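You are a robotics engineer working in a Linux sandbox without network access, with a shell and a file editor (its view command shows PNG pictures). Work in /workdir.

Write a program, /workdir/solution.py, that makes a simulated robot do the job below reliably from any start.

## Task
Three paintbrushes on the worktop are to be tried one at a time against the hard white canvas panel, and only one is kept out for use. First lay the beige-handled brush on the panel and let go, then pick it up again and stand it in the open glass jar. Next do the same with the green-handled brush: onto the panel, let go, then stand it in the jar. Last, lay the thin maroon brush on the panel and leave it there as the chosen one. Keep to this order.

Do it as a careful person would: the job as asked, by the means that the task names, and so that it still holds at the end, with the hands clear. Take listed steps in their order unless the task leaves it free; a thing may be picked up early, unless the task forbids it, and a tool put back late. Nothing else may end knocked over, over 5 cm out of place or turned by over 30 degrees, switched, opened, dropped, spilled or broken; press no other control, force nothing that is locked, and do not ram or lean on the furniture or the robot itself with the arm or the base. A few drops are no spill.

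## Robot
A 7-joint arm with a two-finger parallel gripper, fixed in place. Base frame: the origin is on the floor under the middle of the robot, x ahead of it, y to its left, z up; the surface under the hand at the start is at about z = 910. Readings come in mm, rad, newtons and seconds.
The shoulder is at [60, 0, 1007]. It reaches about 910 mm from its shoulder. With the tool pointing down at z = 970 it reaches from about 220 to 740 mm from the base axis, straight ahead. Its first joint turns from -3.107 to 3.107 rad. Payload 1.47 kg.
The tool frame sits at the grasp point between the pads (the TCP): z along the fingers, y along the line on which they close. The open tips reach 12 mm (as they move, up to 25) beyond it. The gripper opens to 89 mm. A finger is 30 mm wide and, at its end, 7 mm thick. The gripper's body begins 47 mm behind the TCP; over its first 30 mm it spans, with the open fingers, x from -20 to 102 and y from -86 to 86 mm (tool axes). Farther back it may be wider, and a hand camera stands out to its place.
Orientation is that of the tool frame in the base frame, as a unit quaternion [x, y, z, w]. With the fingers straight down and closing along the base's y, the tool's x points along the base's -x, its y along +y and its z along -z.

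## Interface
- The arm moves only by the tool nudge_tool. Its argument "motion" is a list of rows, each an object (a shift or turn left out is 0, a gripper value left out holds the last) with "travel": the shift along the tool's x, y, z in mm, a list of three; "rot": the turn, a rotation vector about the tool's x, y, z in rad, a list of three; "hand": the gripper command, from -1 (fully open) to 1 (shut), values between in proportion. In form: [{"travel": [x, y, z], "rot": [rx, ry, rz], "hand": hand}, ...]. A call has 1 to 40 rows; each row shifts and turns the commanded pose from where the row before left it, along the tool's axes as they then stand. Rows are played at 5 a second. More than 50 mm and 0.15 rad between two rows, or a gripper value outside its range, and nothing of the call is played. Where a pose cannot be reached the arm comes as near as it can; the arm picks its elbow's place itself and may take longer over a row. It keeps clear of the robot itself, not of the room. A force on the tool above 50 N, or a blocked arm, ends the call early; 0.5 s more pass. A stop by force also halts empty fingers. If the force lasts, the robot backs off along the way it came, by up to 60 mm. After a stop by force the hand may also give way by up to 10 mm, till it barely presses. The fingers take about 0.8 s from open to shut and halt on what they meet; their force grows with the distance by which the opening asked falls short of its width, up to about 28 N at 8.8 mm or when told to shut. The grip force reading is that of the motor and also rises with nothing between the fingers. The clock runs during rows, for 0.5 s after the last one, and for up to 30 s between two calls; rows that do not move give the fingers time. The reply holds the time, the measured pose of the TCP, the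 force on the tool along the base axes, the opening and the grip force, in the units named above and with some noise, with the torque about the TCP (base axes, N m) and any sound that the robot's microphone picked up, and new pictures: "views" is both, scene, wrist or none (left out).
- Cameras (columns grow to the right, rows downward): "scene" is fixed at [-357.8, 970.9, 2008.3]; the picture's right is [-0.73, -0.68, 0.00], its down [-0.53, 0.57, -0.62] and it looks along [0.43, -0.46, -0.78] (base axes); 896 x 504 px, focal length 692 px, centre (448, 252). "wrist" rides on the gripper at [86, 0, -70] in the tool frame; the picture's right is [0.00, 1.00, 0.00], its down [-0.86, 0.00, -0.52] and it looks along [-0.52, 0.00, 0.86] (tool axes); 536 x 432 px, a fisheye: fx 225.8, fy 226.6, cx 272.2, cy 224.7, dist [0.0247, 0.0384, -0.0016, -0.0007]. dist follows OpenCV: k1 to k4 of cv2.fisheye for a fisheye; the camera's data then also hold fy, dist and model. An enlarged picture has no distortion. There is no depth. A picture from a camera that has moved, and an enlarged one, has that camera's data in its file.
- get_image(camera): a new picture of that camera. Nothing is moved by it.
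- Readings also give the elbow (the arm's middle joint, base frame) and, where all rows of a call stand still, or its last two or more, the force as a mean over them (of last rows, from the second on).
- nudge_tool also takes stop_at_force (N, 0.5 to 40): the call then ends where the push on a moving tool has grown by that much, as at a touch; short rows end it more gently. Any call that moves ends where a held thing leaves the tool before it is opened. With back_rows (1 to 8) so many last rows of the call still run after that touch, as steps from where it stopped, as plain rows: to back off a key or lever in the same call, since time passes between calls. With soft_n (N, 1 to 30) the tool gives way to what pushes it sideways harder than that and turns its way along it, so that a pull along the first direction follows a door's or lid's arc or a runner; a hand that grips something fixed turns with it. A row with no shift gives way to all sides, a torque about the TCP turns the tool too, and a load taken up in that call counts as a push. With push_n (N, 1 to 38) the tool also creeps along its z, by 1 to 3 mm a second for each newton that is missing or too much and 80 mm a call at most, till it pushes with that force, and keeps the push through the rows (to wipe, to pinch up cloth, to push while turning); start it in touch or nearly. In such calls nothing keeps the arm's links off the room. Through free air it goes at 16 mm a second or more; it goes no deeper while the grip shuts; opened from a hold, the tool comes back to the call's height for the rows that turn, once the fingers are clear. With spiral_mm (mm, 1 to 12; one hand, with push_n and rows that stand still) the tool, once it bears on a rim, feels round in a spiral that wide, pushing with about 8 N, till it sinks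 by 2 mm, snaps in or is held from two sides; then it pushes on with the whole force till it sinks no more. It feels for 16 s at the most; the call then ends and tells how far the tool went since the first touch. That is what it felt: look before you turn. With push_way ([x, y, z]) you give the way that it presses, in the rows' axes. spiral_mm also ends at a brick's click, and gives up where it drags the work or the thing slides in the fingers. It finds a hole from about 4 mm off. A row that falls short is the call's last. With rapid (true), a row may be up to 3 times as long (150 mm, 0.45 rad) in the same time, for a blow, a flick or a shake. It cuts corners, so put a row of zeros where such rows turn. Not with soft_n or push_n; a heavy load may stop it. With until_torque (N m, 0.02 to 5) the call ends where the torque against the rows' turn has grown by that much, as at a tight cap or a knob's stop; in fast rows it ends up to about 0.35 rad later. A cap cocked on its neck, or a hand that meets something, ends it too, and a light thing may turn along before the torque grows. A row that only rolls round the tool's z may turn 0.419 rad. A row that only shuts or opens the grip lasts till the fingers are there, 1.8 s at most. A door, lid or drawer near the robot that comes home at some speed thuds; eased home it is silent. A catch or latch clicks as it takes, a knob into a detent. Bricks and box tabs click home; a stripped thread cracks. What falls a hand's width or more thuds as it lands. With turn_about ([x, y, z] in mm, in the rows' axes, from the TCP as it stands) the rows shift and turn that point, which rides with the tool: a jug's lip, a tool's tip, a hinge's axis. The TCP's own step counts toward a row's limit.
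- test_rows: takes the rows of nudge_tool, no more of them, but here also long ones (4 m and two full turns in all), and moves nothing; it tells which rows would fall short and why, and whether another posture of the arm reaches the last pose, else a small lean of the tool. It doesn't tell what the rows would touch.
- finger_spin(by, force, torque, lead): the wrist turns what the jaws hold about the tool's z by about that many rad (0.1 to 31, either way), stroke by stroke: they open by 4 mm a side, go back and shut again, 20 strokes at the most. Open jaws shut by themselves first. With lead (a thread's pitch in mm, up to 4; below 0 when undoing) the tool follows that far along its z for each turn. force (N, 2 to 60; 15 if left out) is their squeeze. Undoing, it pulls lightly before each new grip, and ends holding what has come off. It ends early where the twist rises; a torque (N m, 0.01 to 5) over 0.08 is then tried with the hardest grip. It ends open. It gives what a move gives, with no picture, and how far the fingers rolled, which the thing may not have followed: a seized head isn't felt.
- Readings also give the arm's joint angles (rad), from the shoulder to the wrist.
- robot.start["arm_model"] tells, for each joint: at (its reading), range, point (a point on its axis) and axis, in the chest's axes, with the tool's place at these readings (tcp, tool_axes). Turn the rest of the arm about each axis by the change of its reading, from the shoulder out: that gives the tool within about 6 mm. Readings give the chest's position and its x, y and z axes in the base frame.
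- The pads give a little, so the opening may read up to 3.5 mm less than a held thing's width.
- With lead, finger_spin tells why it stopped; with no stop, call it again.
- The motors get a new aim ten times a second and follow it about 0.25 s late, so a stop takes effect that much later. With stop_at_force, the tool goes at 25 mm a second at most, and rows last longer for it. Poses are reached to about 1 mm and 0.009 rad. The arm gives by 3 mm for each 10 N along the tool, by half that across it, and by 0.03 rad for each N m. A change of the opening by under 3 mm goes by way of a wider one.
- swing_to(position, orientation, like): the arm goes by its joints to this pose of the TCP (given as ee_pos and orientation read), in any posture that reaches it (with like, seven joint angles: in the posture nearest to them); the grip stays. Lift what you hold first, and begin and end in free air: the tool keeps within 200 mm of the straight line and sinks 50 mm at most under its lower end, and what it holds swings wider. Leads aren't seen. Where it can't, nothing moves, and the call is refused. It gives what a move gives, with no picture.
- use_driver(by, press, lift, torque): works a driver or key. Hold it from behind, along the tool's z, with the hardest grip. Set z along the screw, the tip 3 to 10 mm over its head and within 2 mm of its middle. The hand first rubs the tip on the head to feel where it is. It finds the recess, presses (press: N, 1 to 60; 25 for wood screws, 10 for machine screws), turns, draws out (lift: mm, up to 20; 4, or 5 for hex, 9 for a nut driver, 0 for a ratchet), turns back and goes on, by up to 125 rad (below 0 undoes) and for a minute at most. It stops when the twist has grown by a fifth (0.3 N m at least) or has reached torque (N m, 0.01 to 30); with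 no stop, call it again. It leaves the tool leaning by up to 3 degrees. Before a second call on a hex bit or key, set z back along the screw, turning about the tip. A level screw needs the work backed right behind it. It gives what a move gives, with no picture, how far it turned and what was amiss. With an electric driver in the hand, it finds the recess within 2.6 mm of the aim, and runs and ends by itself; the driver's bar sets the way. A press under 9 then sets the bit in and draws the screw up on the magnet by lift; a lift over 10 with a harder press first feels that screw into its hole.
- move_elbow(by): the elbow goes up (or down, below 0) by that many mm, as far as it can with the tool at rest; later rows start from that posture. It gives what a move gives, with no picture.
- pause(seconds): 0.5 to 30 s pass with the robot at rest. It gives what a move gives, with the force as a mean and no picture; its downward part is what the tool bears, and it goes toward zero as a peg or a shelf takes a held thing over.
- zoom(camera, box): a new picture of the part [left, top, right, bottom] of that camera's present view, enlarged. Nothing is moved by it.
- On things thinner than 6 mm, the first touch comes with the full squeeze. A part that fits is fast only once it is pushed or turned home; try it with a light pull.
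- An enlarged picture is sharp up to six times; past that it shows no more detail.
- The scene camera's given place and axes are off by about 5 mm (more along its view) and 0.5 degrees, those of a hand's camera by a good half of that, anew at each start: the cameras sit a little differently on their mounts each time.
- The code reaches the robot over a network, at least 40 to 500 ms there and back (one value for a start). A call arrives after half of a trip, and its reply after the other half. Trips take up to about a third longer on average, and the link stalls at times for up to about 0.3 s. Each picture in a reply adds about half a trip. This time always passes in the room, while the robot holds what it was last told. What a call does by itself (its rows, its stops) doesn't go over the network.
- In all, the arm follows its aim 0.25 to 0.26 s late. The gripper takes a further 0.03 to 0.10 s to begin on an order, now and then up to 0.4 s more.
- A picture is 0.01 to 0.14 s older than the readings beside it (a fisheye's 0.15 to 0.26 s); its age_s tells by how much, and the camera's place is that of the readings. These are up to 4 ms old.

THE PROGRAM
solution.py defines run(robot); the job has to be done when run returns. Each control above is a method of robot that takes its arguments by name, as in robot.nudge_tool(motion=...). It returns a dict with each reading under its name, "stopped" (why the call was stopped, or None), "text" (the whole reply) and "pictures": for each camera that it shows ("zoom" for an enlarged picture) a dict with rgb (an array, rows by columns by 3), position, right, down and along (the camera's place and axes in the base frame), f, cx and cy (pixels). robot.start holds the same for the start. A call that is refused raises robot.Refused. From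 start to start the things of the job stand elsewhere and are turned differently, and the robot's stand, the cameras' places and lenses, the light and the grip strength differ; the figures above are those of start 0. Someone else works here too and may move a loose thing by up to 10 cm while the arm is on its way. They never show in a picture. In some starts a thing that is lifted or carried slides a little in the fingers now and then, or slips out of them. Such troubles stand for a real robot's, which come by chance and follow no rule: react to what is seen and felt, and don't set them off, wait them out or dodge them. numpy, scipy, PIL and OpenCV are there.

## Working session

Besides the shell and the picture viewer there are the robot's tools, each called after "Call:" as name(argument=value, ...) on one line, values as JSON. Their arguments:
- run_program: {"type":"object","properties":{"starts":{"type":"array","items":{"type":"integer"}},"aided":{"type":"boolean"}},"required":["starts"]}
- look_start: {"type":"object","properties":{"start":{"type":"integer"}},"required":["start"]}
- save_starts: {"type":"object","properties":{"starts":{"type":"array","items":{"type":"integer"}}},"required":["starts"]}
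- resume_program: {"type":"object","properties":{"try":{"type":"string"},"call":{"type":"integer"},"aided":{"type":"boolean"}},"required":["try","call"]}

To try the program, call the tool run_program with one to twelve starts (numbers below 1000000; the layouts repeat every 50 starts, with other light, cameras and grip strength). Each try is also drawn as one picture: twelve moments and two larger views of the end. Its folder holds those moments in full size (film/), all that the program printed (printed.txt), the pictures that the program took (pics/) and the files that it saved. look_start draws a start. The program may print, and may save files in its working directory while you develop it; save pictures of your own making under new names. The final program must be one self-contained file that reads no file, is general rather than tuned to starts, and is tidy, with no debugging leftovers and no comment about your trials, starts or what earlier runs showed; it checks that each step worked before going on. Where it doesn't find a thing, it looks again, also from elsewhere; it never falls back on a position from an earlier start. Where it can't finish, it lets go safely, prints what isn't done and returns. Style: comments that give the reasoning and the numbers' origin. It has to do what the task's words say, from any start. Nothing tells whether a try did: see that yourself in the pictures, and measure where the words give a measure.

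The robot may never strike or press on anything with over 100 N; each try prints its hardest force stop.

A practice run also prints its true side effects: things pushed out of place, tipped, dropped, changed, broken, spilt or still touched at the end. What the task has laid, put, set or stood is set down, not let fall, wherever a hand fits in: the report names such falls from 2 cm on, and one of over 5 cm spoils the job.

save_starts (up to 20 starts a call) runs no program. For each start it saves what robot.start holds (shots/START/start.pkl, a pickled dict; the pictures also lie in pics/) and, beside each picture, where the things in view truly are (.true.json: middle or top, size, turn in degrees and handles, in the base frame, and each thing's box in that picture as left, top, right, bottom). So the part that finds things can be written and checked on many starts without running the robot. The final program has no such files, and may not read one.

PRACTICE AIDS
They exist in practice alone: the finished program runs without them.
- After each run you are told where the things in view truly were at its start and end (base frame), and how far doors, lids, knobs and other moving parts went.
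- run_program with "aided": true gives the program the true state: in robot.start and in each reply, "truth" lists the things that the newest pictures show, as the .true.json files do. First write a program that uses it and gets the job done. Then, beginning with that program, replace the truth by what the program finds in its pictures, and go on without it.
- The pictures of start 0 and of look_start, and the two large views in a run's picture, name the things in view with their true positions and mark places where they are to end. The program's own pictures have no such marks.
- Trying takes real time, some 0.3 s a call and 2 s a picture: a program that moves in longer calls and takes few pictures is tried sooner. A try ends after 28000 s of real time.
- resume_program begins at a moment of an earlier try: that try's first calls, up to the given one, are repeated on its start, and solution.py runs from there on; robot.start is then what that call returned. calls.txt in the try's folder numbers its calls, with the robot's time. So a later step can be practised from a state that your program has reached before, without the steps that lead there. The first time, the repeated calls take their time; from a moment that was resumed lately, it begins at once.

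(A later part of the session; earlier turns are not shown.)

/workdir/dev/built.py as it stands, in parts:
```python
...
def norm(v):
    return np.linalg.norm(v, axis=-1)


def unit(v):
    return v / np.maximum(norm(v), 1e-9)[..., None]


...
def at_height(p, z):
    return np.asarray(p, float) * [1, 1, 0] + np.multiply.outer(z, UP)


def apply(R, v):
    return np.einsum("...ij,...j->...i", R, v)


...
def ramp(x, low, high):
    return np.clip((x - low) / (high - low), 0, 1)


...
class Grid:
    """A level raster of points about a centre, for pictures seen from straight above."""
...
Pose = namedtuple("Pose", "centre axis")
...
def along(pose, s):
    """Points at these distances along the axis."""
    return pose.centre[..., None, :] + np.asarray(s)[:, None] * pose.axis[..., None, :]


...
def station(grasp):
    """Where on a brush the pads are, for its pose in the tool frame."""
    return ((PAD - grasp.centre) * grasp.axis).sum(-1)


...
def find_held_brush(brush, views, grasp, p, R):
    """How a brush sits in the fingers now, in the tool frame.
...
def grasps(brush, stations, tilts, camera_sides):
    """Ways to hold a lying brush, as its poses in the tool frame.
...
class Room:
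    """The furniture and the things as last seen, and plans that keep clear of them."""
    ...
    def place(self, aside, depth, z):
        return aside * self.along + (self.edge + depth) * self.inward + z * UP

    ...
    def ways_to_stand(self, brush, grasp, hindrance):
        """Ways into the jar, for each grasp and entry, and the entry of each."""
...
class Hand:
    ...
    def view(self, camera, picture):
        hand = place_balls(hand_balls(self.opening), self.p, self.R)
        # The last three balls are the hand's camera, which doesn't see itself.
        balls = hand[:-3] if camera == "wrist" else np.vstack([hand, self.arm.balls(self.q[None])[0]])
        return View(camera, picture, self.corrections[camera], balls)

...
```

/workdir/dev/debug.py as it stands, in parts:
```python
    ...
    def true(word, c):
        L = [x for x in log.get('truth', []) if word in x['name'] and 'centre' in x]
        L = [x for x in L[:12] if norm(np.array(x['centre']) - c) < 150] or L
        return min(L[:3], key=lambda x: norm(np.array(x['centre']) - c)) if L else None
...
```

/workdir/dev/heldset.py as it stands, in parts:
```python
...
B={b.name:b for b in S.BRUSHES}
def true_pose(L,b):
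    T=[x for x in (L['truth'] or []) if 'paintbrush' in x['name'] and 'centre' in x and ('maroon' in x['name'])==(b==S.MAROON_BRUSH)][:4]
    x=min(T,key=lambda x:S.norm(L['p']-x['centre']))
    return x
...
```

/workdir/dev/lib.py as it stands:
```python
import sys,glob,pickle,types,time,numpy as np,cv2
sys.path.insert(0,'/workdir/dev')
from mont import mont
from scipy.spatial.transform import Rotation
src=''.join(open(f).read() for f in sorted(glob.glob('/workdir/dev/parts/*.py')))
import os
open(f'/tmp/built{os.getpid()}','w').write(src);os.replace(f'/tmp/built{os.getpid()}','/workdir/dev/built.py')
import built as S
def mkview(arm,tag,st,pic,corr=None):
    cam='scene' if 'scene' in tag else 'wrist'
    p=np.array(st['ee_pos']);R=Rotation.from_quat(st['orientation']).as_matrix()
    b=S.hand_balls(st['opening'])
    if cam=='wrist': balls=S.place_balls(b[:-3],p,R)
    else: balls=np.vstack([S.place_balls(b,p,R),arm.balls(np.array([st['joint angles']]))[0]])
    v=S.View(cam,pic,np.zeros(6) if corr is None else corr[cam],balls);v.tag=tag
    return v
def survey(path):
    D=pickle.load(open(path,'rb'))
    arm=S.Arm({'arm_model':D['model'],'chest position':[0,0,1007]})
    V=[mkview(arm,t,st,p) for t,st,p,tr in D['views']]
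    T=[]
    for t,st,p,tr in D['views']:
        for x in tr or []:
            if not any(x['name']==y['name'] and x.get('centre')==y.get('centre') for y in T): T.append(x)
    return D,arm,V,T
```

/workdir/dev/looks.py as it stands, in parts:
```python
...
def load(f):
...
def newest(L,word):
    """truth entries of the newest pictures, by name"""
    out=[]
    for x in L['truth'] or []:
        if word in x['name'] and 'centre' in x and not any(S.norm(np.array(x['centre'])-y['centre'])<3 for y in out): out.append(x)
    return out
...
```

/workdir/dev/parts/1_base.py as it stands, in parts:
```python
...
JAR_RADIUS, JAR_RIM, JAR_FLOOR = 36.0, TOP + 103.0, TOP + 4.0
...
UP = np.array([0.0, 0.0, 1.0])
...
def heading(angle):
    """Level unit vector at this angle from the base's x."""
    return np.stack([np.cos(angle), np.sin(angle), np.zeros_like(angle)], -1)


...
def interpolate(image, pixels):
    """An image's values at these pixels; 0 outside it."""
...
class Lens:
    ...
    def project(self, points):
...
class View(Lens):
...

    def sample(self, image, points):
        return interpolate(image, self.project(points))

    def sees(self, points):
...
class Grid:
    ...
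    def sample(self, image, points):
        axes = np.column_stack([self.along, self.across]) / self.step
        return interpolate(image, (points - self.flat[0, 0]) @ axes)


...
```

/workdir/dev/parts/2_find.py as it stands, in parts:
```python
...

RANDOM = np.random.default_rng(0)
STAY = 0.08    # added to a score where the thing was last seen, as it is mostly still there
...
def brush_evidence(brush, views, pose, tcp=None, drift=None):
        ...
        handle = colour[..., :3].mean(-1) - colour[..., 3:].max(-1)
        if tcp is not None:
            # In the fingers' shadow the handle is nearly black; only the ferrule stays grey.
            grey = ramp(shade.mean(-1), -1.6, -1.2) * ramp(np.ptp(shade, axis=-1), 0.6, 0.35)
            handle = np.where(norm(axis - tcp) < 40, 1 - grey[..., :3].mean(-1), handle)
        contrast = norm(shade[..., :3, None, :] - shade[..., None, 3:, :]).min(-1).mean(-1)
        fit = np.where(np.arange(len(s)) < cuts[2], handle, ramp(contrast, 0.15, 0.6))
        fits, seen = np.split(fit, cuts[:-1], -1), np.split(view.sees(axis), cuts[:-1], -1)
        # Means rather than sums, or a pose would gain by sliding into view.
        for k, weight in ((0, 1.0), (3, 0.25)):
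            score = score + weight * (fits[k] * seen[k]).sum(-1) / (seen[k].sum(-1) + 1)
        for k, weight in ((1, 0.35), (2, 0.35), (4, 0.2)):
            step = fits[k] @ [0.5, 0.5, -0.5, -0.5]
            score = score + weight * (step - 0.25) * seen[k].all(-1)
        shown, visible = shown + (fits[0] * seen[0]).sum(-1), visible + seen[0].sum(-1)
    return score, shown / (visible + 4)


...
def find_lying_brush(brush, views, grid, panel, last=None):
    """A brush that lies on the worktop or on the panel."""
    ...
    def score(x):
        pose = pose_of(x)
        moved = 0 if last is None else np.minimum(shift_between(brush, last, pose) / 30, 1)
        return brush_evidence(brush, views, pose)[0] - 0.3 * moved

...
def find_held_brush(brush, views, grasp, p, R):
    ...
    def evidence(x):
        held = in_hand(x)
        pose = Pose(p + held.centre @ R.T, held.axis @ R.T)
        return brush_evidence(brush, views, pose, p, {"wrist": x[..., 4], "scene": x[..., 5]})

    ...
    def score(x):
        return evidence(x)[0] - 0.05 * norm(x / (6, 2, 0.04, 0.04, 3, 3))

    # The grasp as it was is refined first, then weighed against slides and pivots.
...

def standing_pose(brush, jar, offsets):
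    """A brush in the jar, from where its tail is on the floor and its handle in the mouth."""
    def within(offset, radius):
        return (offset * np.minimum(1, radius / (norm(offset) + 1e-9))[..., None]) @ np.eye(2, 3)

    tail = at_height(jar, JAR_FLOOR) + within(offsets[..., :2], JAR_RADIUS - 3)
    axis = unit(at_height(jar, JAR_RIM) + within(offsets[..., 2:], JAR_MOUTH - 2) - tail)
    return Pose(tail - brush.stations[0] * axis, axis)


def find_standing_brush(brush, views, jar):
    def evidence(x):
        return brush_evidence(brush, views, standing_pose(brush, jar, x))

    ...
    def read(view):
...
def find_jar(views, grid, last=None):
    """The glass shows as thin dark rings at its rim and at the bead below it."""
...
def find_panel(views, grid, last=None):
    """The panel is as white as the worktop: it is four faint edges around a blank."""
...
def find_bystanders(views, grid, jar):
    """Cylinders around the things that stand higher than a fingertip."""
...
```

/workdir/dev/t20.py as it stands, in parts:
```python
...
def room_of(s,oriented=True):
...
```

View /workdir/dev/m1.png

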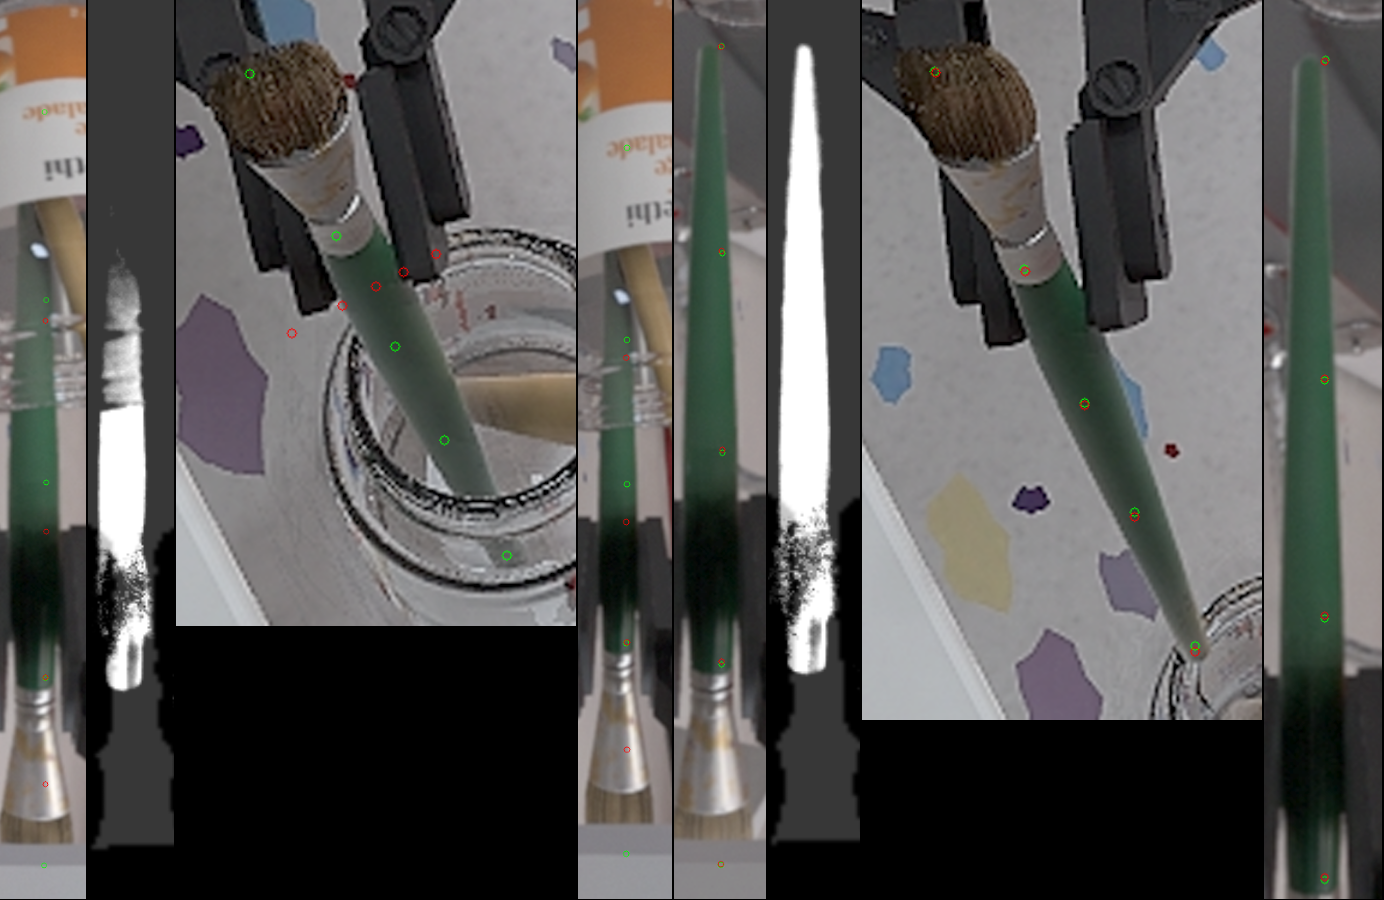

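View /workdir/dev/m.png

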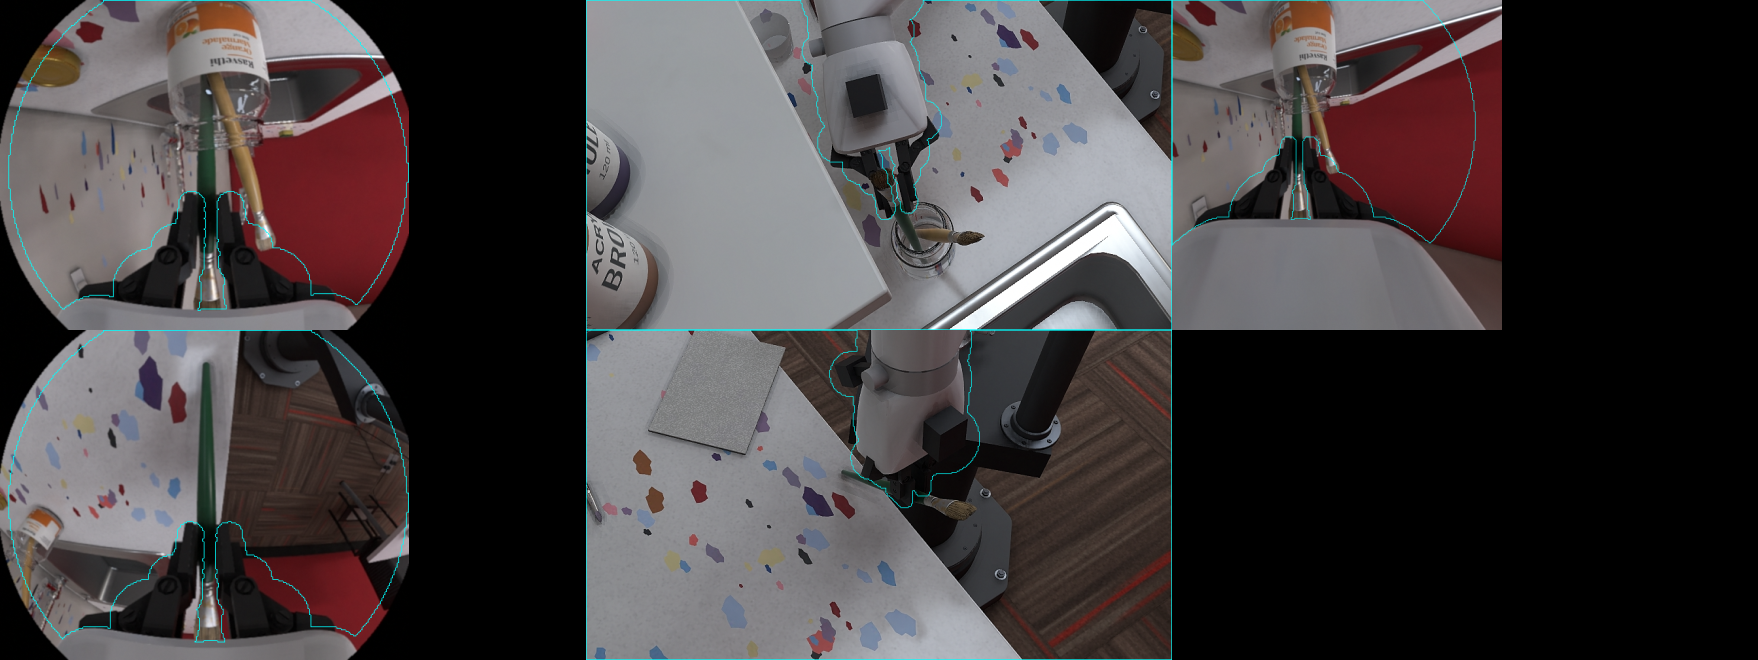

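```bash
cd /workdir/dev; cat t33.py; cat > t35.py <<'E'
# cache of held looks: views + prior grasp + true grasp
from heldset import *
out=[]
for d in sorted(glob.glob('../runs/01[1245]*')):
    if 'start107' in d: files=sorted(glob.glob(d+'/look*.pkl'))[:30]
    else: files=sorted(glob.glob(d+'/look*.pkl'))
    for f in files:
        L=pickle.load(open(f,'rb'))
        if not L['held'] or L['kind']!='look' or not L['truth']: continue
        b=B[L['held']]
        try: x=true_pose(L,b)
        except ValueError: continue
        c=(np.array(x['centre'])-L['p'])@L['R']
        out.append((f,b.name,L['grasp'],c,L['p'][2],len(L['views'])))
pickle.dump(out,open('heldlist.pkl','wb'));print(len(out))
E
export OMP_NUM_THREADS=1; python t35.py
```

```text
# held fits over saved runs, chained as in the program
from heldset import *
for d in sorted(glob.glob(sys.argv[1])):
    out='';grasp=None
    for f in sorted(glob.glob(d+'/look*.pkl')):
        L=pickle.load(open(f,'rb'))
        if not L['held']: grasp=None
        if not L['held'] or L['kind']!='look': continue
        L=load(f);b=B[L['held']];x=true_pose(L,b)
        if grasp is None: grasp=S.Pose(L['grasp'][0]*[1,0,1],S.unit(L['grasp'][1]*[1,0,1]));out+='| '+b.name[0]
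        g,q=S.find_held_brush(b,L['V'],grasp,L['p'],L['R'])
        e=(L['p']+L['R']@g.centre-x['centre'])@L['R'];a=L['R']@g.axis
        y,t=np.radians([x['yaw'],x['tilt']]);ang=''
        if t>0.5:
            at=(np.cos(t)*S.heading(y)+np.sin(t)*S.UP)@L['R'];ang=',a%.0f'%np.degrees(np.cross(at,g.axis)[1])
        out+='%.2f(%.0f,%.0f,p%.0f,k%.1f) '%(q,e@g.axis,e@np.cross([0,1,0],g.axis),np.degrees(np.cross(grasp.axis,g.axis)[1]),np.degrees(g.axis[1]));grasp=g
    print(d[-11:],out,flush=True)
419
```

```bash
cd /workdir/dev; cat > t36.py <<'E'
# benchmark of the held fit: python t36.py <part> <parts> <mode>
from heldset import *
part,parts,mode=int(sys.argv[1]),int(sys.argv[2]),sys.argv[3]
H=pickle.load(open('heldlist.pkl','rb'));rng=np.random.default_rng(part)
rows=[];axis=None;lastn=-9;lastd=''
for i,(f,name,g,c,z,nv) in enumerate(H):
    n=int(f[-6:-4]);d=f[:-10]
    if d!=lastd or n!=lastn+1: axis=S.unit(g[1]*[1,0,1])
    lastd,lastn=d,n
    if i%parts!=part or '011_start5' in f or '011_start10' in f: continue
    b=B[name];true=S.Pose(c*[1,0,1],axis);L=load(f);p,R=L['p'],L['R']
    tail=p+R@S.along(true,[b.stations[0]])[0];up=(R@axis)[2]>.5;injar=up and tail[2]<1000
    grip=true.centre+S.station(true)*axis
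    if mode=='near': a=axis;s=S.station(true)+rng.normal(0,3)
    if mode=='pivot': a=Rotation.from_euler('y',rng.choice([-1,1])*rng.uniform(.25,.6)).apply(axis);s=S.station(true)+rng.normal(0,3)
    if mode=='slide': a=axis;s=S.station(true)+rng.choice([-1,1])*rng.uniform(10,30)
    V=L['V']
    if injar and hasattr(S.View,'ignore'):
        jar=S.at_height(newest(L,'glass')[0]['centre'],910) if newest(L,'glass') else S.at_height(tail,910)
        for v in V: v.ignore(S.jar_hull(jar))
    t=time.time();fit,q=S.find_held_brush(b,V,S.Pose(grip-s*a,a),p,R)
    e=(S.along(fit,[b.stations[0]])-S.along(true,[b.stations[0]]))[0]
    rows.append((f[8:-4],name[0],'jar' if injar else 'up' if up else 'flat',q,e@axis,e@np.cross([0,1,0],axis),time.time()-t))
pickle.dump(rows,open(f'/tmp/rows{mode}{part}.pkl','wb'))
E
cat > bench.sh <<'E'
#!/bin/sh
# bench.sh mode parts
export OMP_NUM_THREADS=1
python t36.py 0 $2 $1 & python t36.py 1 $2 $1; wait
python - $1 <<'P'
import pickle,sys,numpy as np
R=sum([pickle.load(open(f'/tmp/rows{sys.argv[1]}{k}.pkl','rb')) for k in (0,1)],[])
for kind in('flat','up','jar'):
    r=[x for x in R if x[2]==kind];a=np.abs([x[4] for x in r]);n=np.abs([x[5] for x in r])
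    print(sys.argv[1],kind,len(r),'along p50/95/max %.1f %.1f %.1f'%tuple(np.percentile(a,[50,95,100])),'side %.1f %.1f %.1f'%tuple(np.percentile(n,[50,95,100])),'n>8:',(np.hypot(a,n)>8).sum(),'qmin %.2f'%min(x[3] for x in r),'t %.1f'%np.mean([x[6] for x in r]))
    if sys.argv[1]=='near': print('   ',[f'{x[0]} {x[1]} {x[4]:.0f} {x[5]:.0f}' for x in r if np.hypot(x[4],x[5])>8][:8])
P
E
chmod +x bench.sh; time ./bench.sh near 2
```

```text
near flat 249 along p50/95/max 1.1 3.3 5.5 side 1.5 5.3 10.0 n>8: 4 qmin 0.50 t 0.6
    ['014_start104/look21 g -0 -10', '014_start106/look35 m 1 8', '011_start9/look31 m 5 10', '012_start10/look04 b -6 6']
near up 91 along p50/95/max 1.2 2.5 3.6 side 0.8 3.2 5.9 n>8: 0 qmin 0.59 t 1.7
    []
near jar 43 along p50/95/max 1.5 21.6 47.3 side 3.5 33.7 115.9 n>8: 11 qmin 0.38 t 0.9
    ['011_start9/look25 g 1 14', '012_start11/look25 g -1 9', '012_start12/look12 b 24 4', '012_start13/look12 b 21 7', '012_start5/look12 b 1 13', '015_start105/look28 g 2 -11', '015_start105/look35 g 22 -54', '015_start105/look44 g 5 36']
real	3m12.042s
user	4m51.010s
sys	0m15.036s
```

```bash
cd /workdir/dev; python - <<'E'
p='parts/1_base.py';s=open(p).read()
old="""    def sample(self, image, points):
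        return interpolate(image, self.project(points))
"""
new="""    def ignore(self, points):
        \"\"\"Mask the outline of these points as well.\"\"\"
        pixels = self.project(points)
        pixels = np.int32(pixels[pixels[:, 0] > -1e3])
        if len(pixels):
            cv2.fillConvexPoly(self.free, cv2.convexHull(pixels), 0.0)

"""+old
s=s.replace(old,new);open(p,'w').write(s)
p='parts/2_find.py';s=open(p).read()
old="""def standing_pose(brush, jar, offsets):"""
new='''def jar_hull(jar):
    """Points around the jar's foot, shoulder and rim."""
    ring = heading(np.radians(np.arange(0, 360, 20)))
    return np.vstack([jar + height * UP + radius * ring
                      for height, radius in ((0, JAR_RADIUS), (75, JAR_RADIUS), (103, 28))])


'''+old
s=s.replace(old,new);open(p,'w').write(s)
E
sed -i 's/^    V=L\[.V.\]$/    V=L["V"]\n    if len(sys.argv)>4 and not injar: continue/' t36.py
sed -i 's/python t36.py 0 $2 $1 & python t36.py 1 $2 $1; wait/python t36.py 0 $2 $1 $3 \& python t36.py 1 $2 $1 $3; wait/; s/    r=\[x for x in R if x\[2\]==kind\];/    r=[x for x in R if x[2]==kind]\n    if not r: continue\n    /' bench.sh
python - <<'E'
s=open('t36.py').read()
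s=s.replace("b=B[name];true=S.Pose(c*[1,0,1],axis);L=load(f);p,R=L['p'],L['R']","b=B[name];true=S.Pose(c*[1,0,1],axis)\n    if len(sys.argv)>4 and not (nv==3 or z>1040 and z<1130): continue\n    L=load(f);p,R=L['p'],L['R']")
open('t36.py','w').write(s)
E
time ./bench.sh near 2 jar;  ./bench.sh pivot 2 jar
```

```text
near jar 42 along p50/95/max 1.8 3.3 3.9 side 3.1 10.2 11.1 n>8: 4 qmin 0.64 t 0.9
    ['012_start12/look12 b -2 -11', '015_start110/look14 b -3 10', '011_start3/look25 g -3 8', '014_start104/look12 b -3 -11']
pivot jar 42 along p50/95/max 4.2 24.5 30.0 side 44.2 77.9 87.8 n>8: 37 qmin 0.54 t 1.0
real	0m26.959s
user	0m48.696s
sys	0m1.748s
```

```bash
cd /workdir/dev; python - <<'E'
p='parts/1_base.py';s=open(p).read()
a=s.index("    def ignore(self");b=s.index("    def sample(self, image, points):\n        return interpolate(image, self.project")
s=s[:a]+s[b:];open(p,'w').write(s)
p='parts/2_find.py';s=open(p).read()
a=s.index("def jar_hull");b=s.index("def standing_pose")
s=s[:a]+s[b:];open(p,'w').write(s)
s=open('t36.py').read()
s=s.replace("    if len(sys.argv)>4 and not (nv==3 or z>1040 and z<1130): continue\n","").replace("    if len(sys.argv)>4 and not injar: continue","    if injar: continue")
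open('t36.py','w').write(s)
E
cat > t37.py <<'E'
from heldset import *
for name in sys.argv[1:]:
  L=load(f'/workdir/runs/{name}.pkl');b=B[L['held']]
  g=S.Pose(*L['grasp']);p,R=L['p'],L['R'];c=(true_pose(L,b)['centre']-p)@R
  old=S.climb
  def climb(score,*a):
      x=old(score,*a);print('  %.2f'%score(x[None])[0],np.round(x*[1,1,57,57,1,1],1),end='');return x
  S.climb=climb
  for k in range(8):
    new,q=S.find_held_brush(b,L['V'],g,p,R);print('  err',np.round(new.centre-c,1))
  S.climb=old
E
export OMP_NUM_THREADS=1; python t37.py 015_start105/look34 014_start104/look21 011_start9/look31; ./bench.sh pivot 4; ./bench.sh slide 4
```

```text
  2.69 [-1.3  0.9 -0.3 -0.1 -3.1 -3.8]  2.81 [-12.5  -1.6  -4.9  -0.5  -4.1  -1.8]  err [9.1 0.7 9.2]
  2.72 [-1.3  0.8 -0.3 -0.1 -3.2 -2. ]  2.72 [-1.3  0.8 -0.3 -0.1 -3.2 -2. ]  err [0.2 0.4 2.5]
  2.67 [-1.3  0.7 -0.3  0.1 -2.6 -2.2]  2.75 [-11.8   1.5  -3.8   0.5  -1.6  -3.1]  err [ 7.3  0.  10.7]
  2.65 [-1.2  1.  -0.3  0.2 -2.4 -2.3]  2.81 [-10.1   1.8  -3.1   0.5  -1.6  -3.4]  err [6.1 0.  9.6]
  2.68 [ 0.3 -0.7 -0.4  0.  -3.  -1.9]  2.80 [-10.5   1.4  -3.3   0.5  -1.5  -3.5]  err [6.5 0.  9.6]
  2.72 [-1.1  1.  -0.1 -0.  -3.1 -2.5]  2.72 [-1.1  1.  -0.1 -0.  -3.1 -2.5]  err [0.1 0.4 2.5]
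  2.68 [ 0.1 -1.1 -0.5 -0.  -3.  -1.5]  2.81 [-12.3  -0.4  -4.5  -0.5  -4.1  -2.7]  err [8.4 0.7 9.8]
  2.68 [ 0.5 -0.5 -0.1 -0.  -3.  -1.4]  2.68 [ 0.2 -0.5 -0.2 -0.  -3.  -1.7]  err [-0.3  0.4  0.5]
  1.86 [ 0.6  0.3  0.2 -0.4 -0.4  1.4]  1.86 [ 0.6  0.3  0.2 -0.4 -0.4  1.4]  err [0.3 0.2 3.1]
  1.85 [-0.3  0.4 -0.8 -0.5 -0.2  1.3]  1.85 [-0.4  0.3 -0.6 -0.5 -0.2  1.2]  err [-0.7  0.2  3.1]
  1.86 [-0.3 -0.4  0.1 -0.5 -0.2  1.1]  1.87 [-0.5 -0.5 -0.  -0.4 -0.1  1.1]  err [-0.5  0.2  4.1]
  1.85 [-0.1 -0.1  0.1 -0.6 -0.5  1.2]  1.87 [-0.5 -0.5  0.  -0.5 -0.2  1.2]  err [-0.5  0.2  4.1]
  1.86 [ 0.8  0.6  0.2 -0.4 -0.5  1.5]  1.86 [ 0.9  0.7  0.2 -0.4 -0.4  1.6]  err [0.5 0.2 2.6]
  1.85 [-0.1  0.5 -0.6 -0.5 -0.3  1.3]  1.85 [-0.1  0.5 -0.6 -0.5 -0.3  1.3]  err [-0.5  0.2  2.9]
  1.82 [ 1.2  0.3  0.  -0.4 -0.4  2.3]  1.86 [ 0.5  0.1  0.2 -0.2 -0.9  1.4]  err [0.2 0.1 3.3]
  1.86 [-0.3 -0.3  0.1 -0.5 -0.1  1.2]  1.87 [-0.3 -0.3  0.  -0.5 -0.2  1.1]  err [-0.4  0.2  3.8]
  2.69 [ 5.   1.8 -2.2 -0.3 -0.6  1.2]  2.84 [ 4.8  2.8 -3.7 -0.5 -0.8  2.1]  err [-4.1 -0.1  4.6]
  2.70 [ 4.9  2.2 -2.6 -0.1 -0.   2. ]  2.85 [ 4.8  2.5 -3.4 -0.4 -0.7  1.9]  err [-4.1 -0.1  4.2]
  2.79 [ 4.9  2.5 -2.6 -0.4 -0.7  1.7]  2.84 [ 4.8  2.6 -3.4 -0.3 -0.6  2. ]  err [-4.1 -0.1  4.4]
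  2.82 [ 4.8  2.3 -2.9 -0.4 -0.6  1.8]  2.84 [ 4.8  2.8 -3.4 -0.4 -0.7  1.7]  err [-4.1 -0.1  4.5]
  2.66 [ 5.   2.4 -2.5 -0.   0.2  1.9]  2.84 [ 4.9  3.  -3.4 -0.4 -0.6  2. ]  err [-4.1 -0.1  4.7]
  2.63 [ 3.  -0.2 -2.5 -0.7 -1.1 -0.2]  2.86 [ 4.7  2.7 -3.3 -0.4 -0.6  1.8]  err [-4.  -0.1  4.4]
  2.75 [ 4.4  3.  -3.1 -0.3 -0.8  1.9]  2.85 [ 4.5  2.8 -3.1 -0.4 -0.7  1.9]  err [-3.8 -0.1  4.5]
  2.73 [ 4.7  3.  -2.8 -0.8 -1.3  1.2]  2.79 [ 6.   4.5 -5.  -1.  -0.4  2.2]  err [-5.3  0.1  6.6]
pivot flat 126 along p50/95/max 3.0 27.8 41.4 side 18.9 80.2 108.2 n>8: 77 qmin 0.18 t 0.8
pivot up 44 along p50/95/max 2.0 37.6 43.2 side 2.3 49.0 70.7 n>8: 16 qmin 0.47 t 1.0
slide flat 126 along p50/95/max 1.3 9.4 33.1 side 1.6 7.4 18.5 n>8: 11 qmin 0.45 t 0.7
slide up 44 along p50/95/max 1.2 2.8 3.1 side 1.4 4.1 6.5 n>8: 0 qmin 0.59 t 0.9
```

```bash
cd /workdir/dev; python - <<'E'
import pickle,numpy as np
H=pickle.load(open('heldlist.pkl','rb'));lastd='';lastn=-9;seq=[]
def flush():
    if len(seq)>1:
        c=np.array([s[1] for s in seq])
        if np.abs(c-c[0]).max()>2.5 and np.abs(c-c[0]).max()<80: print(seq[0][0][8:-4],seq[0][2],'axis',np.round(seq[0][3],2),' '.join('(%.0f %.0f)'%(x[0],x[2]) for x in c))
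for f,name,g,c,z,nv in H:
    n=int(f[-6:-4]);d=f[:-10]
    if d!=lastd or n!=lastn+1: flush();seq=[]
    lastd,lastn=d,n;seq.append((f,c,name[:5],g[1]))
flush()
E
```

```text
011_start5/look09 beige axis [-0.82  0.   -0.58] (16 39) (19 41) (18 41) (18 41) (0 54)
011_start5/look24 beige axis [-0.82  0.   -0.58] (15 38) (17 39) (18 38) (18 39) (20 40) (21 39) (6 50)
012_start11/look09 beige axis [-0.82  0.   -0.57] (16 39) (16 39) (17 39) (21 41)
012_start11/look22 green axis [-0.71  0.   -0.71] (11 42) (13 45) (13 44) (13 44)
012_start12/look09 beige axis [-0.82  0.   -0.57] (14 38) (20 43) (20 42) (20 42) (22 44)
012_start12/look24 green axis [-1.  0.  0.] (19 18) (16 19) (17 19)
012_start13/look03 beige axis [ 1.  0. -0.] (-20 18) (-17 18) (-17 18)
012_start13/look22 green axis [-0.82  0.   -0.58] (25 46) (29 46) (29 47) (29 47)
014_start102/look03 beige axis [ 1.  0. -0.] (-19 17) (-16 18) (-16 18)
015_start103/look18 green axis [-1.  0.  0.] (18 19) (15 19) (16 19)
015_start103/look24 green axis [-0.71  0.   -0.71] (13 43) (15 46) (15 46) (15 45)
015_start109/look09 beige axis [-0.7   0.   -0.71] (1 32) (-2 29) (-2 29) (-3 29) (-2 28)
015_start109/look23 green axis [-0.7   0.   -0.71] (20 52) (20 52) (20 52) (20 52) (23 55)
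```

```bash
cd /workdir/dev; python - <<'E'
p='parts/2_find.py';s=open(p).read()
old=s[s.index("        # Means rather than sums"):s.index("        shown, visible = shown +")]
new='''        # Means rather than sums, or a pose would gain by sliding into view. Seen
        # end-on, any patch of the colour would fit, and the steps are blurred.
        broadside = norm(np.cross(pose.axis, unit(pose.centre - view.position)))
        for k, weight in ((0, 1.0), (3, 0.25)):
            mean = (fits[k] * seen[k]).sum(-1) / (seen[k].sum(-1) + 1)
            score = score + weight * mean * ramp(broadside, 0.1, 0.3)
        for k, weight in ((1, 0.35), (2, 0.35), (4, 0.2)):
            step = fits[k] @ [0.5, 0.5, -0.5, -0.5] - 0.25
            score = score + weight * step * seen[k].all(-1) * ramp(broadside, 0.3, 0.6)
'''
s=s.replace(old,new)
old="        return evidence(x)[0] - 0.05 * norm(x / (6, 2, 0.04, 0.04, 3, 3))\n"
new="""        return (evidence(x)[0] - 0.05 * norm(x / (6, 2, np.inf, 0.04, 3, 3))
                - np.minimum(2.5 * np.abs(x[..., 2]), CAP))
"""
assert old in s
s=s.replace(old,new).replace("RANDOM = np.random","import os;CAP=float(os.environ.get('CAP',.45))\nRANDOM = np.random")
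open(p,'w').write(s)
E
export OMP_NUM_THREADS=1; python t37.py 015_start105/look34 | cut -c50-;  ./bench.sh near 2; ./bench.sh pivot 4; ./bench.sh slide 4
```

```text
4 -0.2 -0.  -0.  -3.  -2.1]  err [-0.6  0.4  0.6]
3  0.2  0.1 -0.1 -3.1 -2. ]  err [-0.7  0.4  0.9]
1  1.1  0.  -0.1 -3.  -1.7]  err [-0.1  0.4  2.5]
5 -0.4 -0.   0.  -2.9 -1.4]  err [-0.5  0.4  0.4]
2  0.1 -0.  -0.  -3.  -1.9]  err [-0.5  0.4  0.9]
4 -0.4 -0.  -0.  -2.9 -1.8]  err [-0.4  0.4  0.4]
5 -0.2  0.  -0.  -3.1 -1.6]  err [-0.6  0.4  0.6]
8  1.5  0.1 -0.1 -3.3 -3.2]  err [-0.5  0.4  2.7]
near flat 249 along p50/95/max 1.0 3.2 4.5 side 1.3 4.4 8.3 n>8: 1 qmin 0.45 t 0.7
    ['014_start106/look35 m 2 8']
near up 91 along p50/95/max 1.2 2.8 3.7 side 0.7 3.1 5.9 n>8: 0 qmin 0.59 t 1.0
    []
pivot flat 126 along p50/95/max 2.3 21.3 41.9 side 6.1 70.8 89.8 n>8: 63 qmin 0.18 t 0.7
pivot up 44 along p50/95/max 1.7 34.9 47.9 side 2.6 49.7 76.3 n>8: 13 qmin 0.47 t 0.9
slide flat 126 along p50/95/max 1.1 4.0 19.3 side 1.4 4.9 16.2 n>8: 4 qmin 0.46 t 0.7
slide up 44 along p50/95/max 1.2 2.8 3.4 side 1.2 2.4 6.3 n>8: 0 qmin 0.59 t 1.0
```

```bash
cd /workdir/dev; export OMP_NUM_THREADS=1; export CAP=0.25; ./bench.sh near 2; ./bench.sh pivot 4
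```

```text
near flat 249 along p50/95/max 1.0 3.2 4.5 side 1.3 4.4 8.3 n>8: 1 qmin 0.45 t 0.8
    ['014_start106/look35 m 2 8']
near up 91 along p50/95/max 1.2 2.8 3.7 side 0.7 3.1 5.9 n>8: 0 qmin 0.59 t 1.1
    []
pivot flat 126 along p50/95/max 1.8 22.4 99.4 side 4.8 60.6 147.1 n>8: 58 qmin 0.29 t 0.8
pivot up 44 along p50/95/max 1.6 35.0 47.9 side 2.5 35.9 57.4 n>8: 12 qmin 0.54 t 1.1
```

```bash
cd /workdir/dev; cat t27.py; cat t30.py | head -30; grep -n "look" ../runs/015_start107/log.txt | awk '$2>425 && $2<440'; grep -E "look|TAKE_STOCK" ../runs/015_start107/log.txt | awk '$1>400 && $1<440'
```

```text
# whole-sequence planner test from the truth
from t20 import *
def stack(*p): return S.stack(*p)
def simulate(st,room,verbose=False):
    q=np.array([0.9,-0.2,0.0,1.8,0,1.2,0.]);q[0]=S.bearing(room.inward);out='';T=0
    ways=room.ways(None,room.place(0,200,1195)[None,None],(Rotation.from_euler("z", S.bearing(room.inward))*Rotation.from_euler("x", np.pi) * Rotation.from_euler("y", 0.42)).as_matrix()[None,None],np.zeros(1))
    q=ways.q[np.argmin(ways.cost+S.effort(q,ways.q))]
    def go(ways,cost,held=None,grasp=None,tag=''):
        nonlocal q,out
        balls=S.hand_balls(32 if not held else 13)
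        if held: balls=np.vstack([balls,S.brush_balls(held,grasp)])
        for n,k in enumerate(np.argsort(cost)[:min(np.isfinite(cost).sum(),8)]):
            r=room.route(q,ways.q[k],balls,held)
            if r is not None:
                q=ways.q[k];out+=' %s%.1f%s%s%s'%(tag,ways.cost[k],'+'*(len(r)-1),'!'*n,'F' if q[5]<0.2 else '');return k
        raise S.Setback(tag+' n%d'%np.isfinite(cost).sum())
    try:
        for b in S.BRUSHES:
            out+=' |'
            then=np.zeros(4) if b==S.MAROON_BRUSH else room.costs_to_jar(b)
            def onward(o):
                w,d=room.ways_to_lay(b,o,S.panel_pose(b,room.panel));return w._replace(cost=w.cost+then[d]-then.min()),d
            o=S.grasps(b,*S.LAY_GRASPS);w=room.ways_down(b,o,room.brushes[b])
            g=S.pick_from(o,w.choice[go(w,S.best_chain(q,w,onward(o)[0]),tag='p')]);room.brushes.pop(b)
            w,d=onward(stack(g));room.brushes[b]=S.pick_from(S.panel_pose(b,room.panel),d[go(w,w.cost+S.effort(q,w.q),b,g,'l')])
            if b==S.MAROON_BRUSH: break
            h=room.hindrance(b);o=S.grasps(b,*S.JAR_GRASPS);w=room.ways_down(b,o,room.brushes[b])
            if verbose: print(h.round(1))
            g=S.pick_from(o,w.choice[go(w,S.best_chain(q,w,room.ways_to_stand(b,o,h)[0]),tag='p')]);room.brushes.pop(b)
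            w,e=room.ways_to_stand(b,stack(g),h);k=go(w,w.cost+S.effort(q,w.q),b,g,'s');e=S.pick_from(e,k)
            out+='(t%.0f s%.0f turn%.0f%s)'%(np.degrees(np.arcsin(-g.axis[2])),S.station(g),np.degrees(e.toward-e.azimuth),' bow' if e.bow else '')
            pose,side=S.jar_pose(b,room.jar,e,0.);p,R=S.tool_pose(g,pose,side)
            q=q[None]
            for pp in (p+70*pose.axis,p,p-70*R[:,2]): q=room.arm.solve(pp[None],R[None],q,5)[0]
            q=q[0];t=S.heading(e.toward)[:2];room.brushes[b]=S.standing_pose(b,room.jar,np.r_[-29*t,18*t])
    except S.Setback as x: out+=' FAIL '+str(x)
    return out
if __name__=='__main__':
    for s in map(int,sys.argv[1:]):
        st,room=room_of(s);t=time.time()
        if room.jar is None or len(room.brushes)<3: print(s,'incomplete');continue
        print('%2d'%s,simulate(st,room,len(sys.argv)<4),' %.0fs'%(time.time()-t),flush=True)
from t20 import *
for s in range(20):
    st,room=room_of(s)
    f=lambda c:'(%4.0f,%3.0f r%3.0f)'%(c@room.along,room.depth(c),S.norm((c-room.arm.shoulder)[:2]))
    out='%2d in%4.0f e%3.0f sh%4.0f'%(s,np.degrees(S.bearing(room.inward)),room.edge,room.arm.shoulder@room.along)
    out+=' jar'+(f(room.jar) if room.jar is not None else '-')+' pan'+(f(room.panel.centre) if room.panel else '-')
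    for b,p in room.brushes.items(): out+=' '+b.name[0]+f(p.centre)+'%4.0f'%((np.degrees(S.bearing(p.axis)-S.bearing(room.inward))+180)%360-180)
    print(out)
174: 432.8   look32
 411.4 TAKE_STOCK
 432.8   look32
```

```bash
cd /workdir/dev; python - <<'E'
p='parts/2_find.py';s=open(p).read()
s=s.replace("import os;CAP=float(os.environ.get('CAP',.45))\n","").replace("np.abs(x[..., 2]), CAP))","np.abs(x[..., 2]), 0.4))")
open(p,'w').write(s)
E
cat t20.py | head -40; cat > t38.py <<'E'
from looks import *
import t20
def room_from(name,layout):
    L=load(f'/workdir/runs/{name}.pkl');V=L['V']
    st,r0=t20.room_of(layout)
    room=S.Room(r0.arm,L['n'],L['e']);grid=S.Grid(room.place(0,290,S.TOP),room.along,(640,330),1.5)
    room.panel,_=S.find_panel(V,grid);room.jar,_=S.find_jar(V,grid)
    for b in S.BRUSHES: room.brushes[b]=max(S.find_lying_brush(b,V,grid,room.panel),S.find_standing_brush(b,V,room.jar),key=lambda f:f[1])[0]
    room.bystanders=S.find_bystanders(V,grid,room.jar)
    return room,r0
if __name__=='__main__':
    room,r0=room_from(sys.argv[1],int(sys.argv[2]))
    pickle.dump((room.inward,room.edge,tuple(room.panel),room.jar,{b.name:tuple(p) for b,p in room.brushes.items()},room.bystanders),open('/tmp/room.pkl','wb'))
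    print(np.round(room.bystanders));print(np.round(r0.bystanders));print(room.jar,room.brushes[S.BEIGE_BRUSH],room.edge,r0.edge,room.inward,r0.inward)
    w,e=room.ways_to_stand(S.GREEN_BRUSH,S.grasps(S.GREEN_BRUSH,*S.JAR_GRASPS),0*S.COMPASS);print(len(w.cost))
E
export OMP_NUM_THREADS=1; python t38.py 015_start107/look32 7; python t27.py 7
```

```text
from lib import *
import json
def truth(s):
    st=pickle.load(open(f'/workdir/shots/{s}/start.pkl','rb'))
    f=(glob.glob(f'/workdir/runs/006_start{s}/views.pkl')+glob.glob(f'/workdir/runs/006_start{s+50}/views.pkl')+glob.glob(f'/workdir/runs/005_start{s}/views.pkl'))[0]
    D=pickle.load(open(f,'rb'));T=[]
    for v in D['views']:
        for x in v[3] or []:
            if not any(x['name']==y['name'] and x.get('centre')==y.get('centre') for y in T): T.append(x)
    st=dict(D['views'][0][1],pictures={'scene':D['views'][0][2],'wrist':D['views'][1][2]},arm_model=D['model'])
    return st,T
def room_of(s,oriented=True):
    st,T=truth(s);arm=S.Arm(st)
    V=[mkview(arm,c,st,st['pictures'][c]) for c in('scene','wrist')]
    room=S.Room(arm,*S.find_front_edge(V));room.bystanders=[];flat=[]
    for x in T:
        if 'centre' not in x or 'yaw' not in x: continue
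        c=np.array(x['centre']);d=S.heading(np.radians(x['yaw']));n=x['name'];cy=S.cylinder
        if n=='glass jar': room.jar=S.at_height(c,910.)
        if 'canvas' in n: room.panel=S.Pose(S.at_height(c,914.),np.cross(S.UP,d))
        if n=='flat paintbrush': flat.append(S.Pose(c,d))
        if 'maroon' in n: room.brushes[S.MAROON_BRUSH]=S.Pose(c,d)
        if n=='water mister':
            m=c+9*d
            room.bystanders+=([cy(m-o*d,28,0,120) for o in(-14,14)]+[cy(m-o*d,21,120,226) for o in(-24,-2,20,42)]) if oriented else [cy(m,44,0,226),cy(m,62,150,226)]
        if n=='green paint pump': room.bystanders+=[cy(c,54,0,200),cy(c,82,165,200)]
        if n=='rubber stamp': room.bystanders+=[cy(c,35,0,25),cy(c,20,0,80)]
        if n=='mixing cup': room.bystanders+=[cy(c,32,0,53)]
    for b,p in zip((S.BEIGE_BRUSH,S.GREEN_BRUSH),flat): room.brushes[b]=p
    return st,room
if __name__=='__main__':
  for s in range(20):
    out='%2d'%s
    for oriented in (True,False):
        st,room=room_of(s,oriented)
        if room.jar is None: out+=' no jar';break
        t=time.time();B=S.BEIGE_BRUSH
        G=S.grasps(B,(20,35,46),(20,35,45),(1,))
        w,e=room.ways_to_stand(B,G)
        if oriented: out+=' jar r%.0f d%.0f'%(S.norm((room.jar-room.arm.shoulder)[:2]),room.depth(room.jar))
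[[ 355.  626.   28.  910. 1030.]
 [ 373.  647.   28.  910. 1030.]
 [ 349.  618.   21. 1030. 1136.]
 [ 363.  635.   21. 1030. 1136.]
 [ 377.  652.   21. 1030. 1136.]
 [ 391.  669.   21. 1030. 1136.]
 [ 689.  418.   48.  910. 1110.]
 [ 689.  418.   78. 1075. 1110.]
 [ 425.  111.   35.  910.  935.]
 [ 425.  111.   20.  910.  990.]
 [ 638.  556.   32.  910.  963.]
 [ 529.  593.   32.  910.  963.]]
[[ 426.  108.   35.  910.  935.]
 [ 426.  108.   20.  910.  990.]
 [ 692.  430.   54.  910. 1110.]
 [ 692.  430.   82. 1075. 1110.]
 [ 640.  555.   32.  910.  963.]
 [ 357.  627.   28.  910. 1030.]
 [ 373.  650.   28.  910. 1030.]
 [ 351.  619.   21. 1030. 1136.]
 [ 364.  637.   21. 1030. 1136.]
 [ 376.  655.   21. 1030. 1136.]
 [ 389.  673.   21. 1030. 1136.]
 [ 529.  593.   32.  910.  963.]]
[457.49808743 742.46212025 910.        ] Pose(centre=array([ 452.9111738 ,  719.31486288, 1023.00031317]), axis=array([-0.18477134, -0.37521376,  0.90833594])) 278.0 274.0 [0.70710678 0.70710678 0.        ] [0.70710678 0.70710678 0.        ]
0
[ 3.9  1.8  1.5  0.7  0.3  0.2  0.1  0.1  0.   0.   0.   0.   0.1  0.3
  0.7  3.3  8.  10.3 10.3 10.3 10.3 10.3 10.3  8.1]
[0. 0. 0. 0. 0. 0. 0. 0. 0. 0. 0. 0. 0. 0. 0. 0. 0. 0. 0. 0. 0. 0. 0. 0.]
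 7  | p0.0 l0.0 p0.0 s3.4++(t20 s8 turn60 bow) | p0.0+++ l0.0 p0.0 s3.6+++(t35 s37 turn180) | p0.0+ l0.0  39s
```

```bash
cd /workdir/dev; python - <<'E'
import cv2,numpy as np
a=cv2.imread('../runs/015_start107/film.png');b=cv2.imread('../runs/011_start7/film.png')
cv2.imwrite('m.png',np.vstack([a[600:],b[200:600]]))
E
```

```text
(no output)
```

View /workdir/dev/m.png

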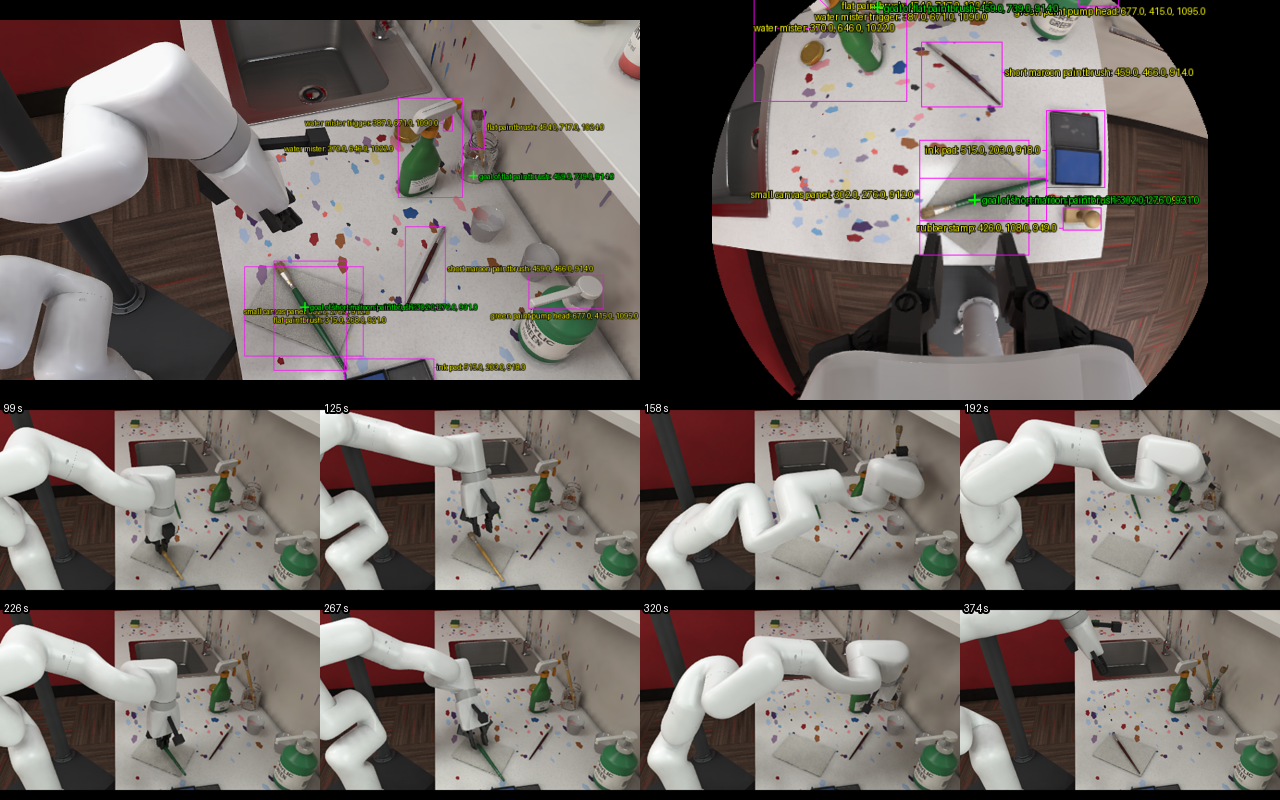

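```bash
cd /workdir/dev; python - <<'E'
import glob,re
out=[]
for f in sorted(glob.glob('../runs/01[1-5]*/log.txt')):
    held=None;L=open(f).read().split('\n')
    for i,l in enumerate(L):
        m=re.search(r'held_brush beige.*? yaw (-?\d+) tilt (\d+)(?: err .*? yaw (-?\d+) tilt (\d+))?',l)
        if m and int(m[2])>50: held=(int(m[3] or m[1]),int(m[2]),i)
        m=re.search(r'standing_brush beige ([\d.]+).*? yaw (-?\d+) tilt (\d+)',l)
        if m and held and float(m[1])>.3 and i-held[2]<5:
            d=(int(m[2])-held[0]+180)%360-180;out.append((held[1],d,f.split('/')[2][4:]));held=None
for o in sorted(out): print(o[0],o[1],end=' | ')
E
```

```text
78 -3 | 79 -3 | 79 0 | 79 0 | 79 1 | 79 2 | 79 6 | 79 6 | 80 -12 | 80 -8 | 80 -6 | 80 -6 | 80 -6 | 80 -5 | 80 -3 | 80 1 | 80 2 | 80 2 | 80 4 | 80 4 | 80 79 | 81 -7 | 81 -1 | 81 173 | 82 -8 | 82 -2 | 82 46 | 85 0 | 
```

```bash
cd /workdir/dev; python - <<'E'
import glob,re,pickle,numpy as np
out=[]
for f in sorted(glob.glob('../runs/01[1-5]*/log.txt')):
    held=None;L=open(f).read().split('\n')
    for i,l in enumerate(L):
        m=re.search(r'(look\d+)',l)
        if m: look=m[1]
        m=re.search(r'held_brush beige.*? yaw (-?\d+) tilt (\d+)(?: err .*? yaw (-?\d+) tilt (\d+))?',l)
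        if m and int(m[2])>50: held=(int(m[3] or m[1]),int(m[2]),i,look)
        m=re.search(r'standing_brush beige ([\d.]+).*? yaw (-?\d+) tilt (\d+)',l)
        if m and held and float(m[1])>.3 and i-held[2]<5:
            R=pickle.load(open(f[:-7]+held[3]+'.pkl','rb'))['R'];az=np.degrees(np.arctan2(R[1,2],R[0,2]))
            d=(int(m[2])-held[0]+180)%360-180;out.append((round((held[0]-az+180)%360-180),d,f.split('/')[2][4:]));held=None
for o in sorted(out): print(o[0],o[1],o[2] if abs(o[1])>20 else '',end=' | ')
E
```

```text
-78 -12  | -76 -6  | -76 2  | -32 -6  | -2 0  | -2 6  | -1 2  | -1 4  | 0 -1  | 0 0  | 0 0  | 0 2  | 3 173 start19 | 6 -3  | 6 -2  | 29 -6  | 29 4  | 30 -5  | 32 -3  | 38 1  | 41 -8  | 60 6  | 64 -8  | 64 1  | 68 -7  | 76 -3  | 80 79 start13 | 87 46 start107 | 
```

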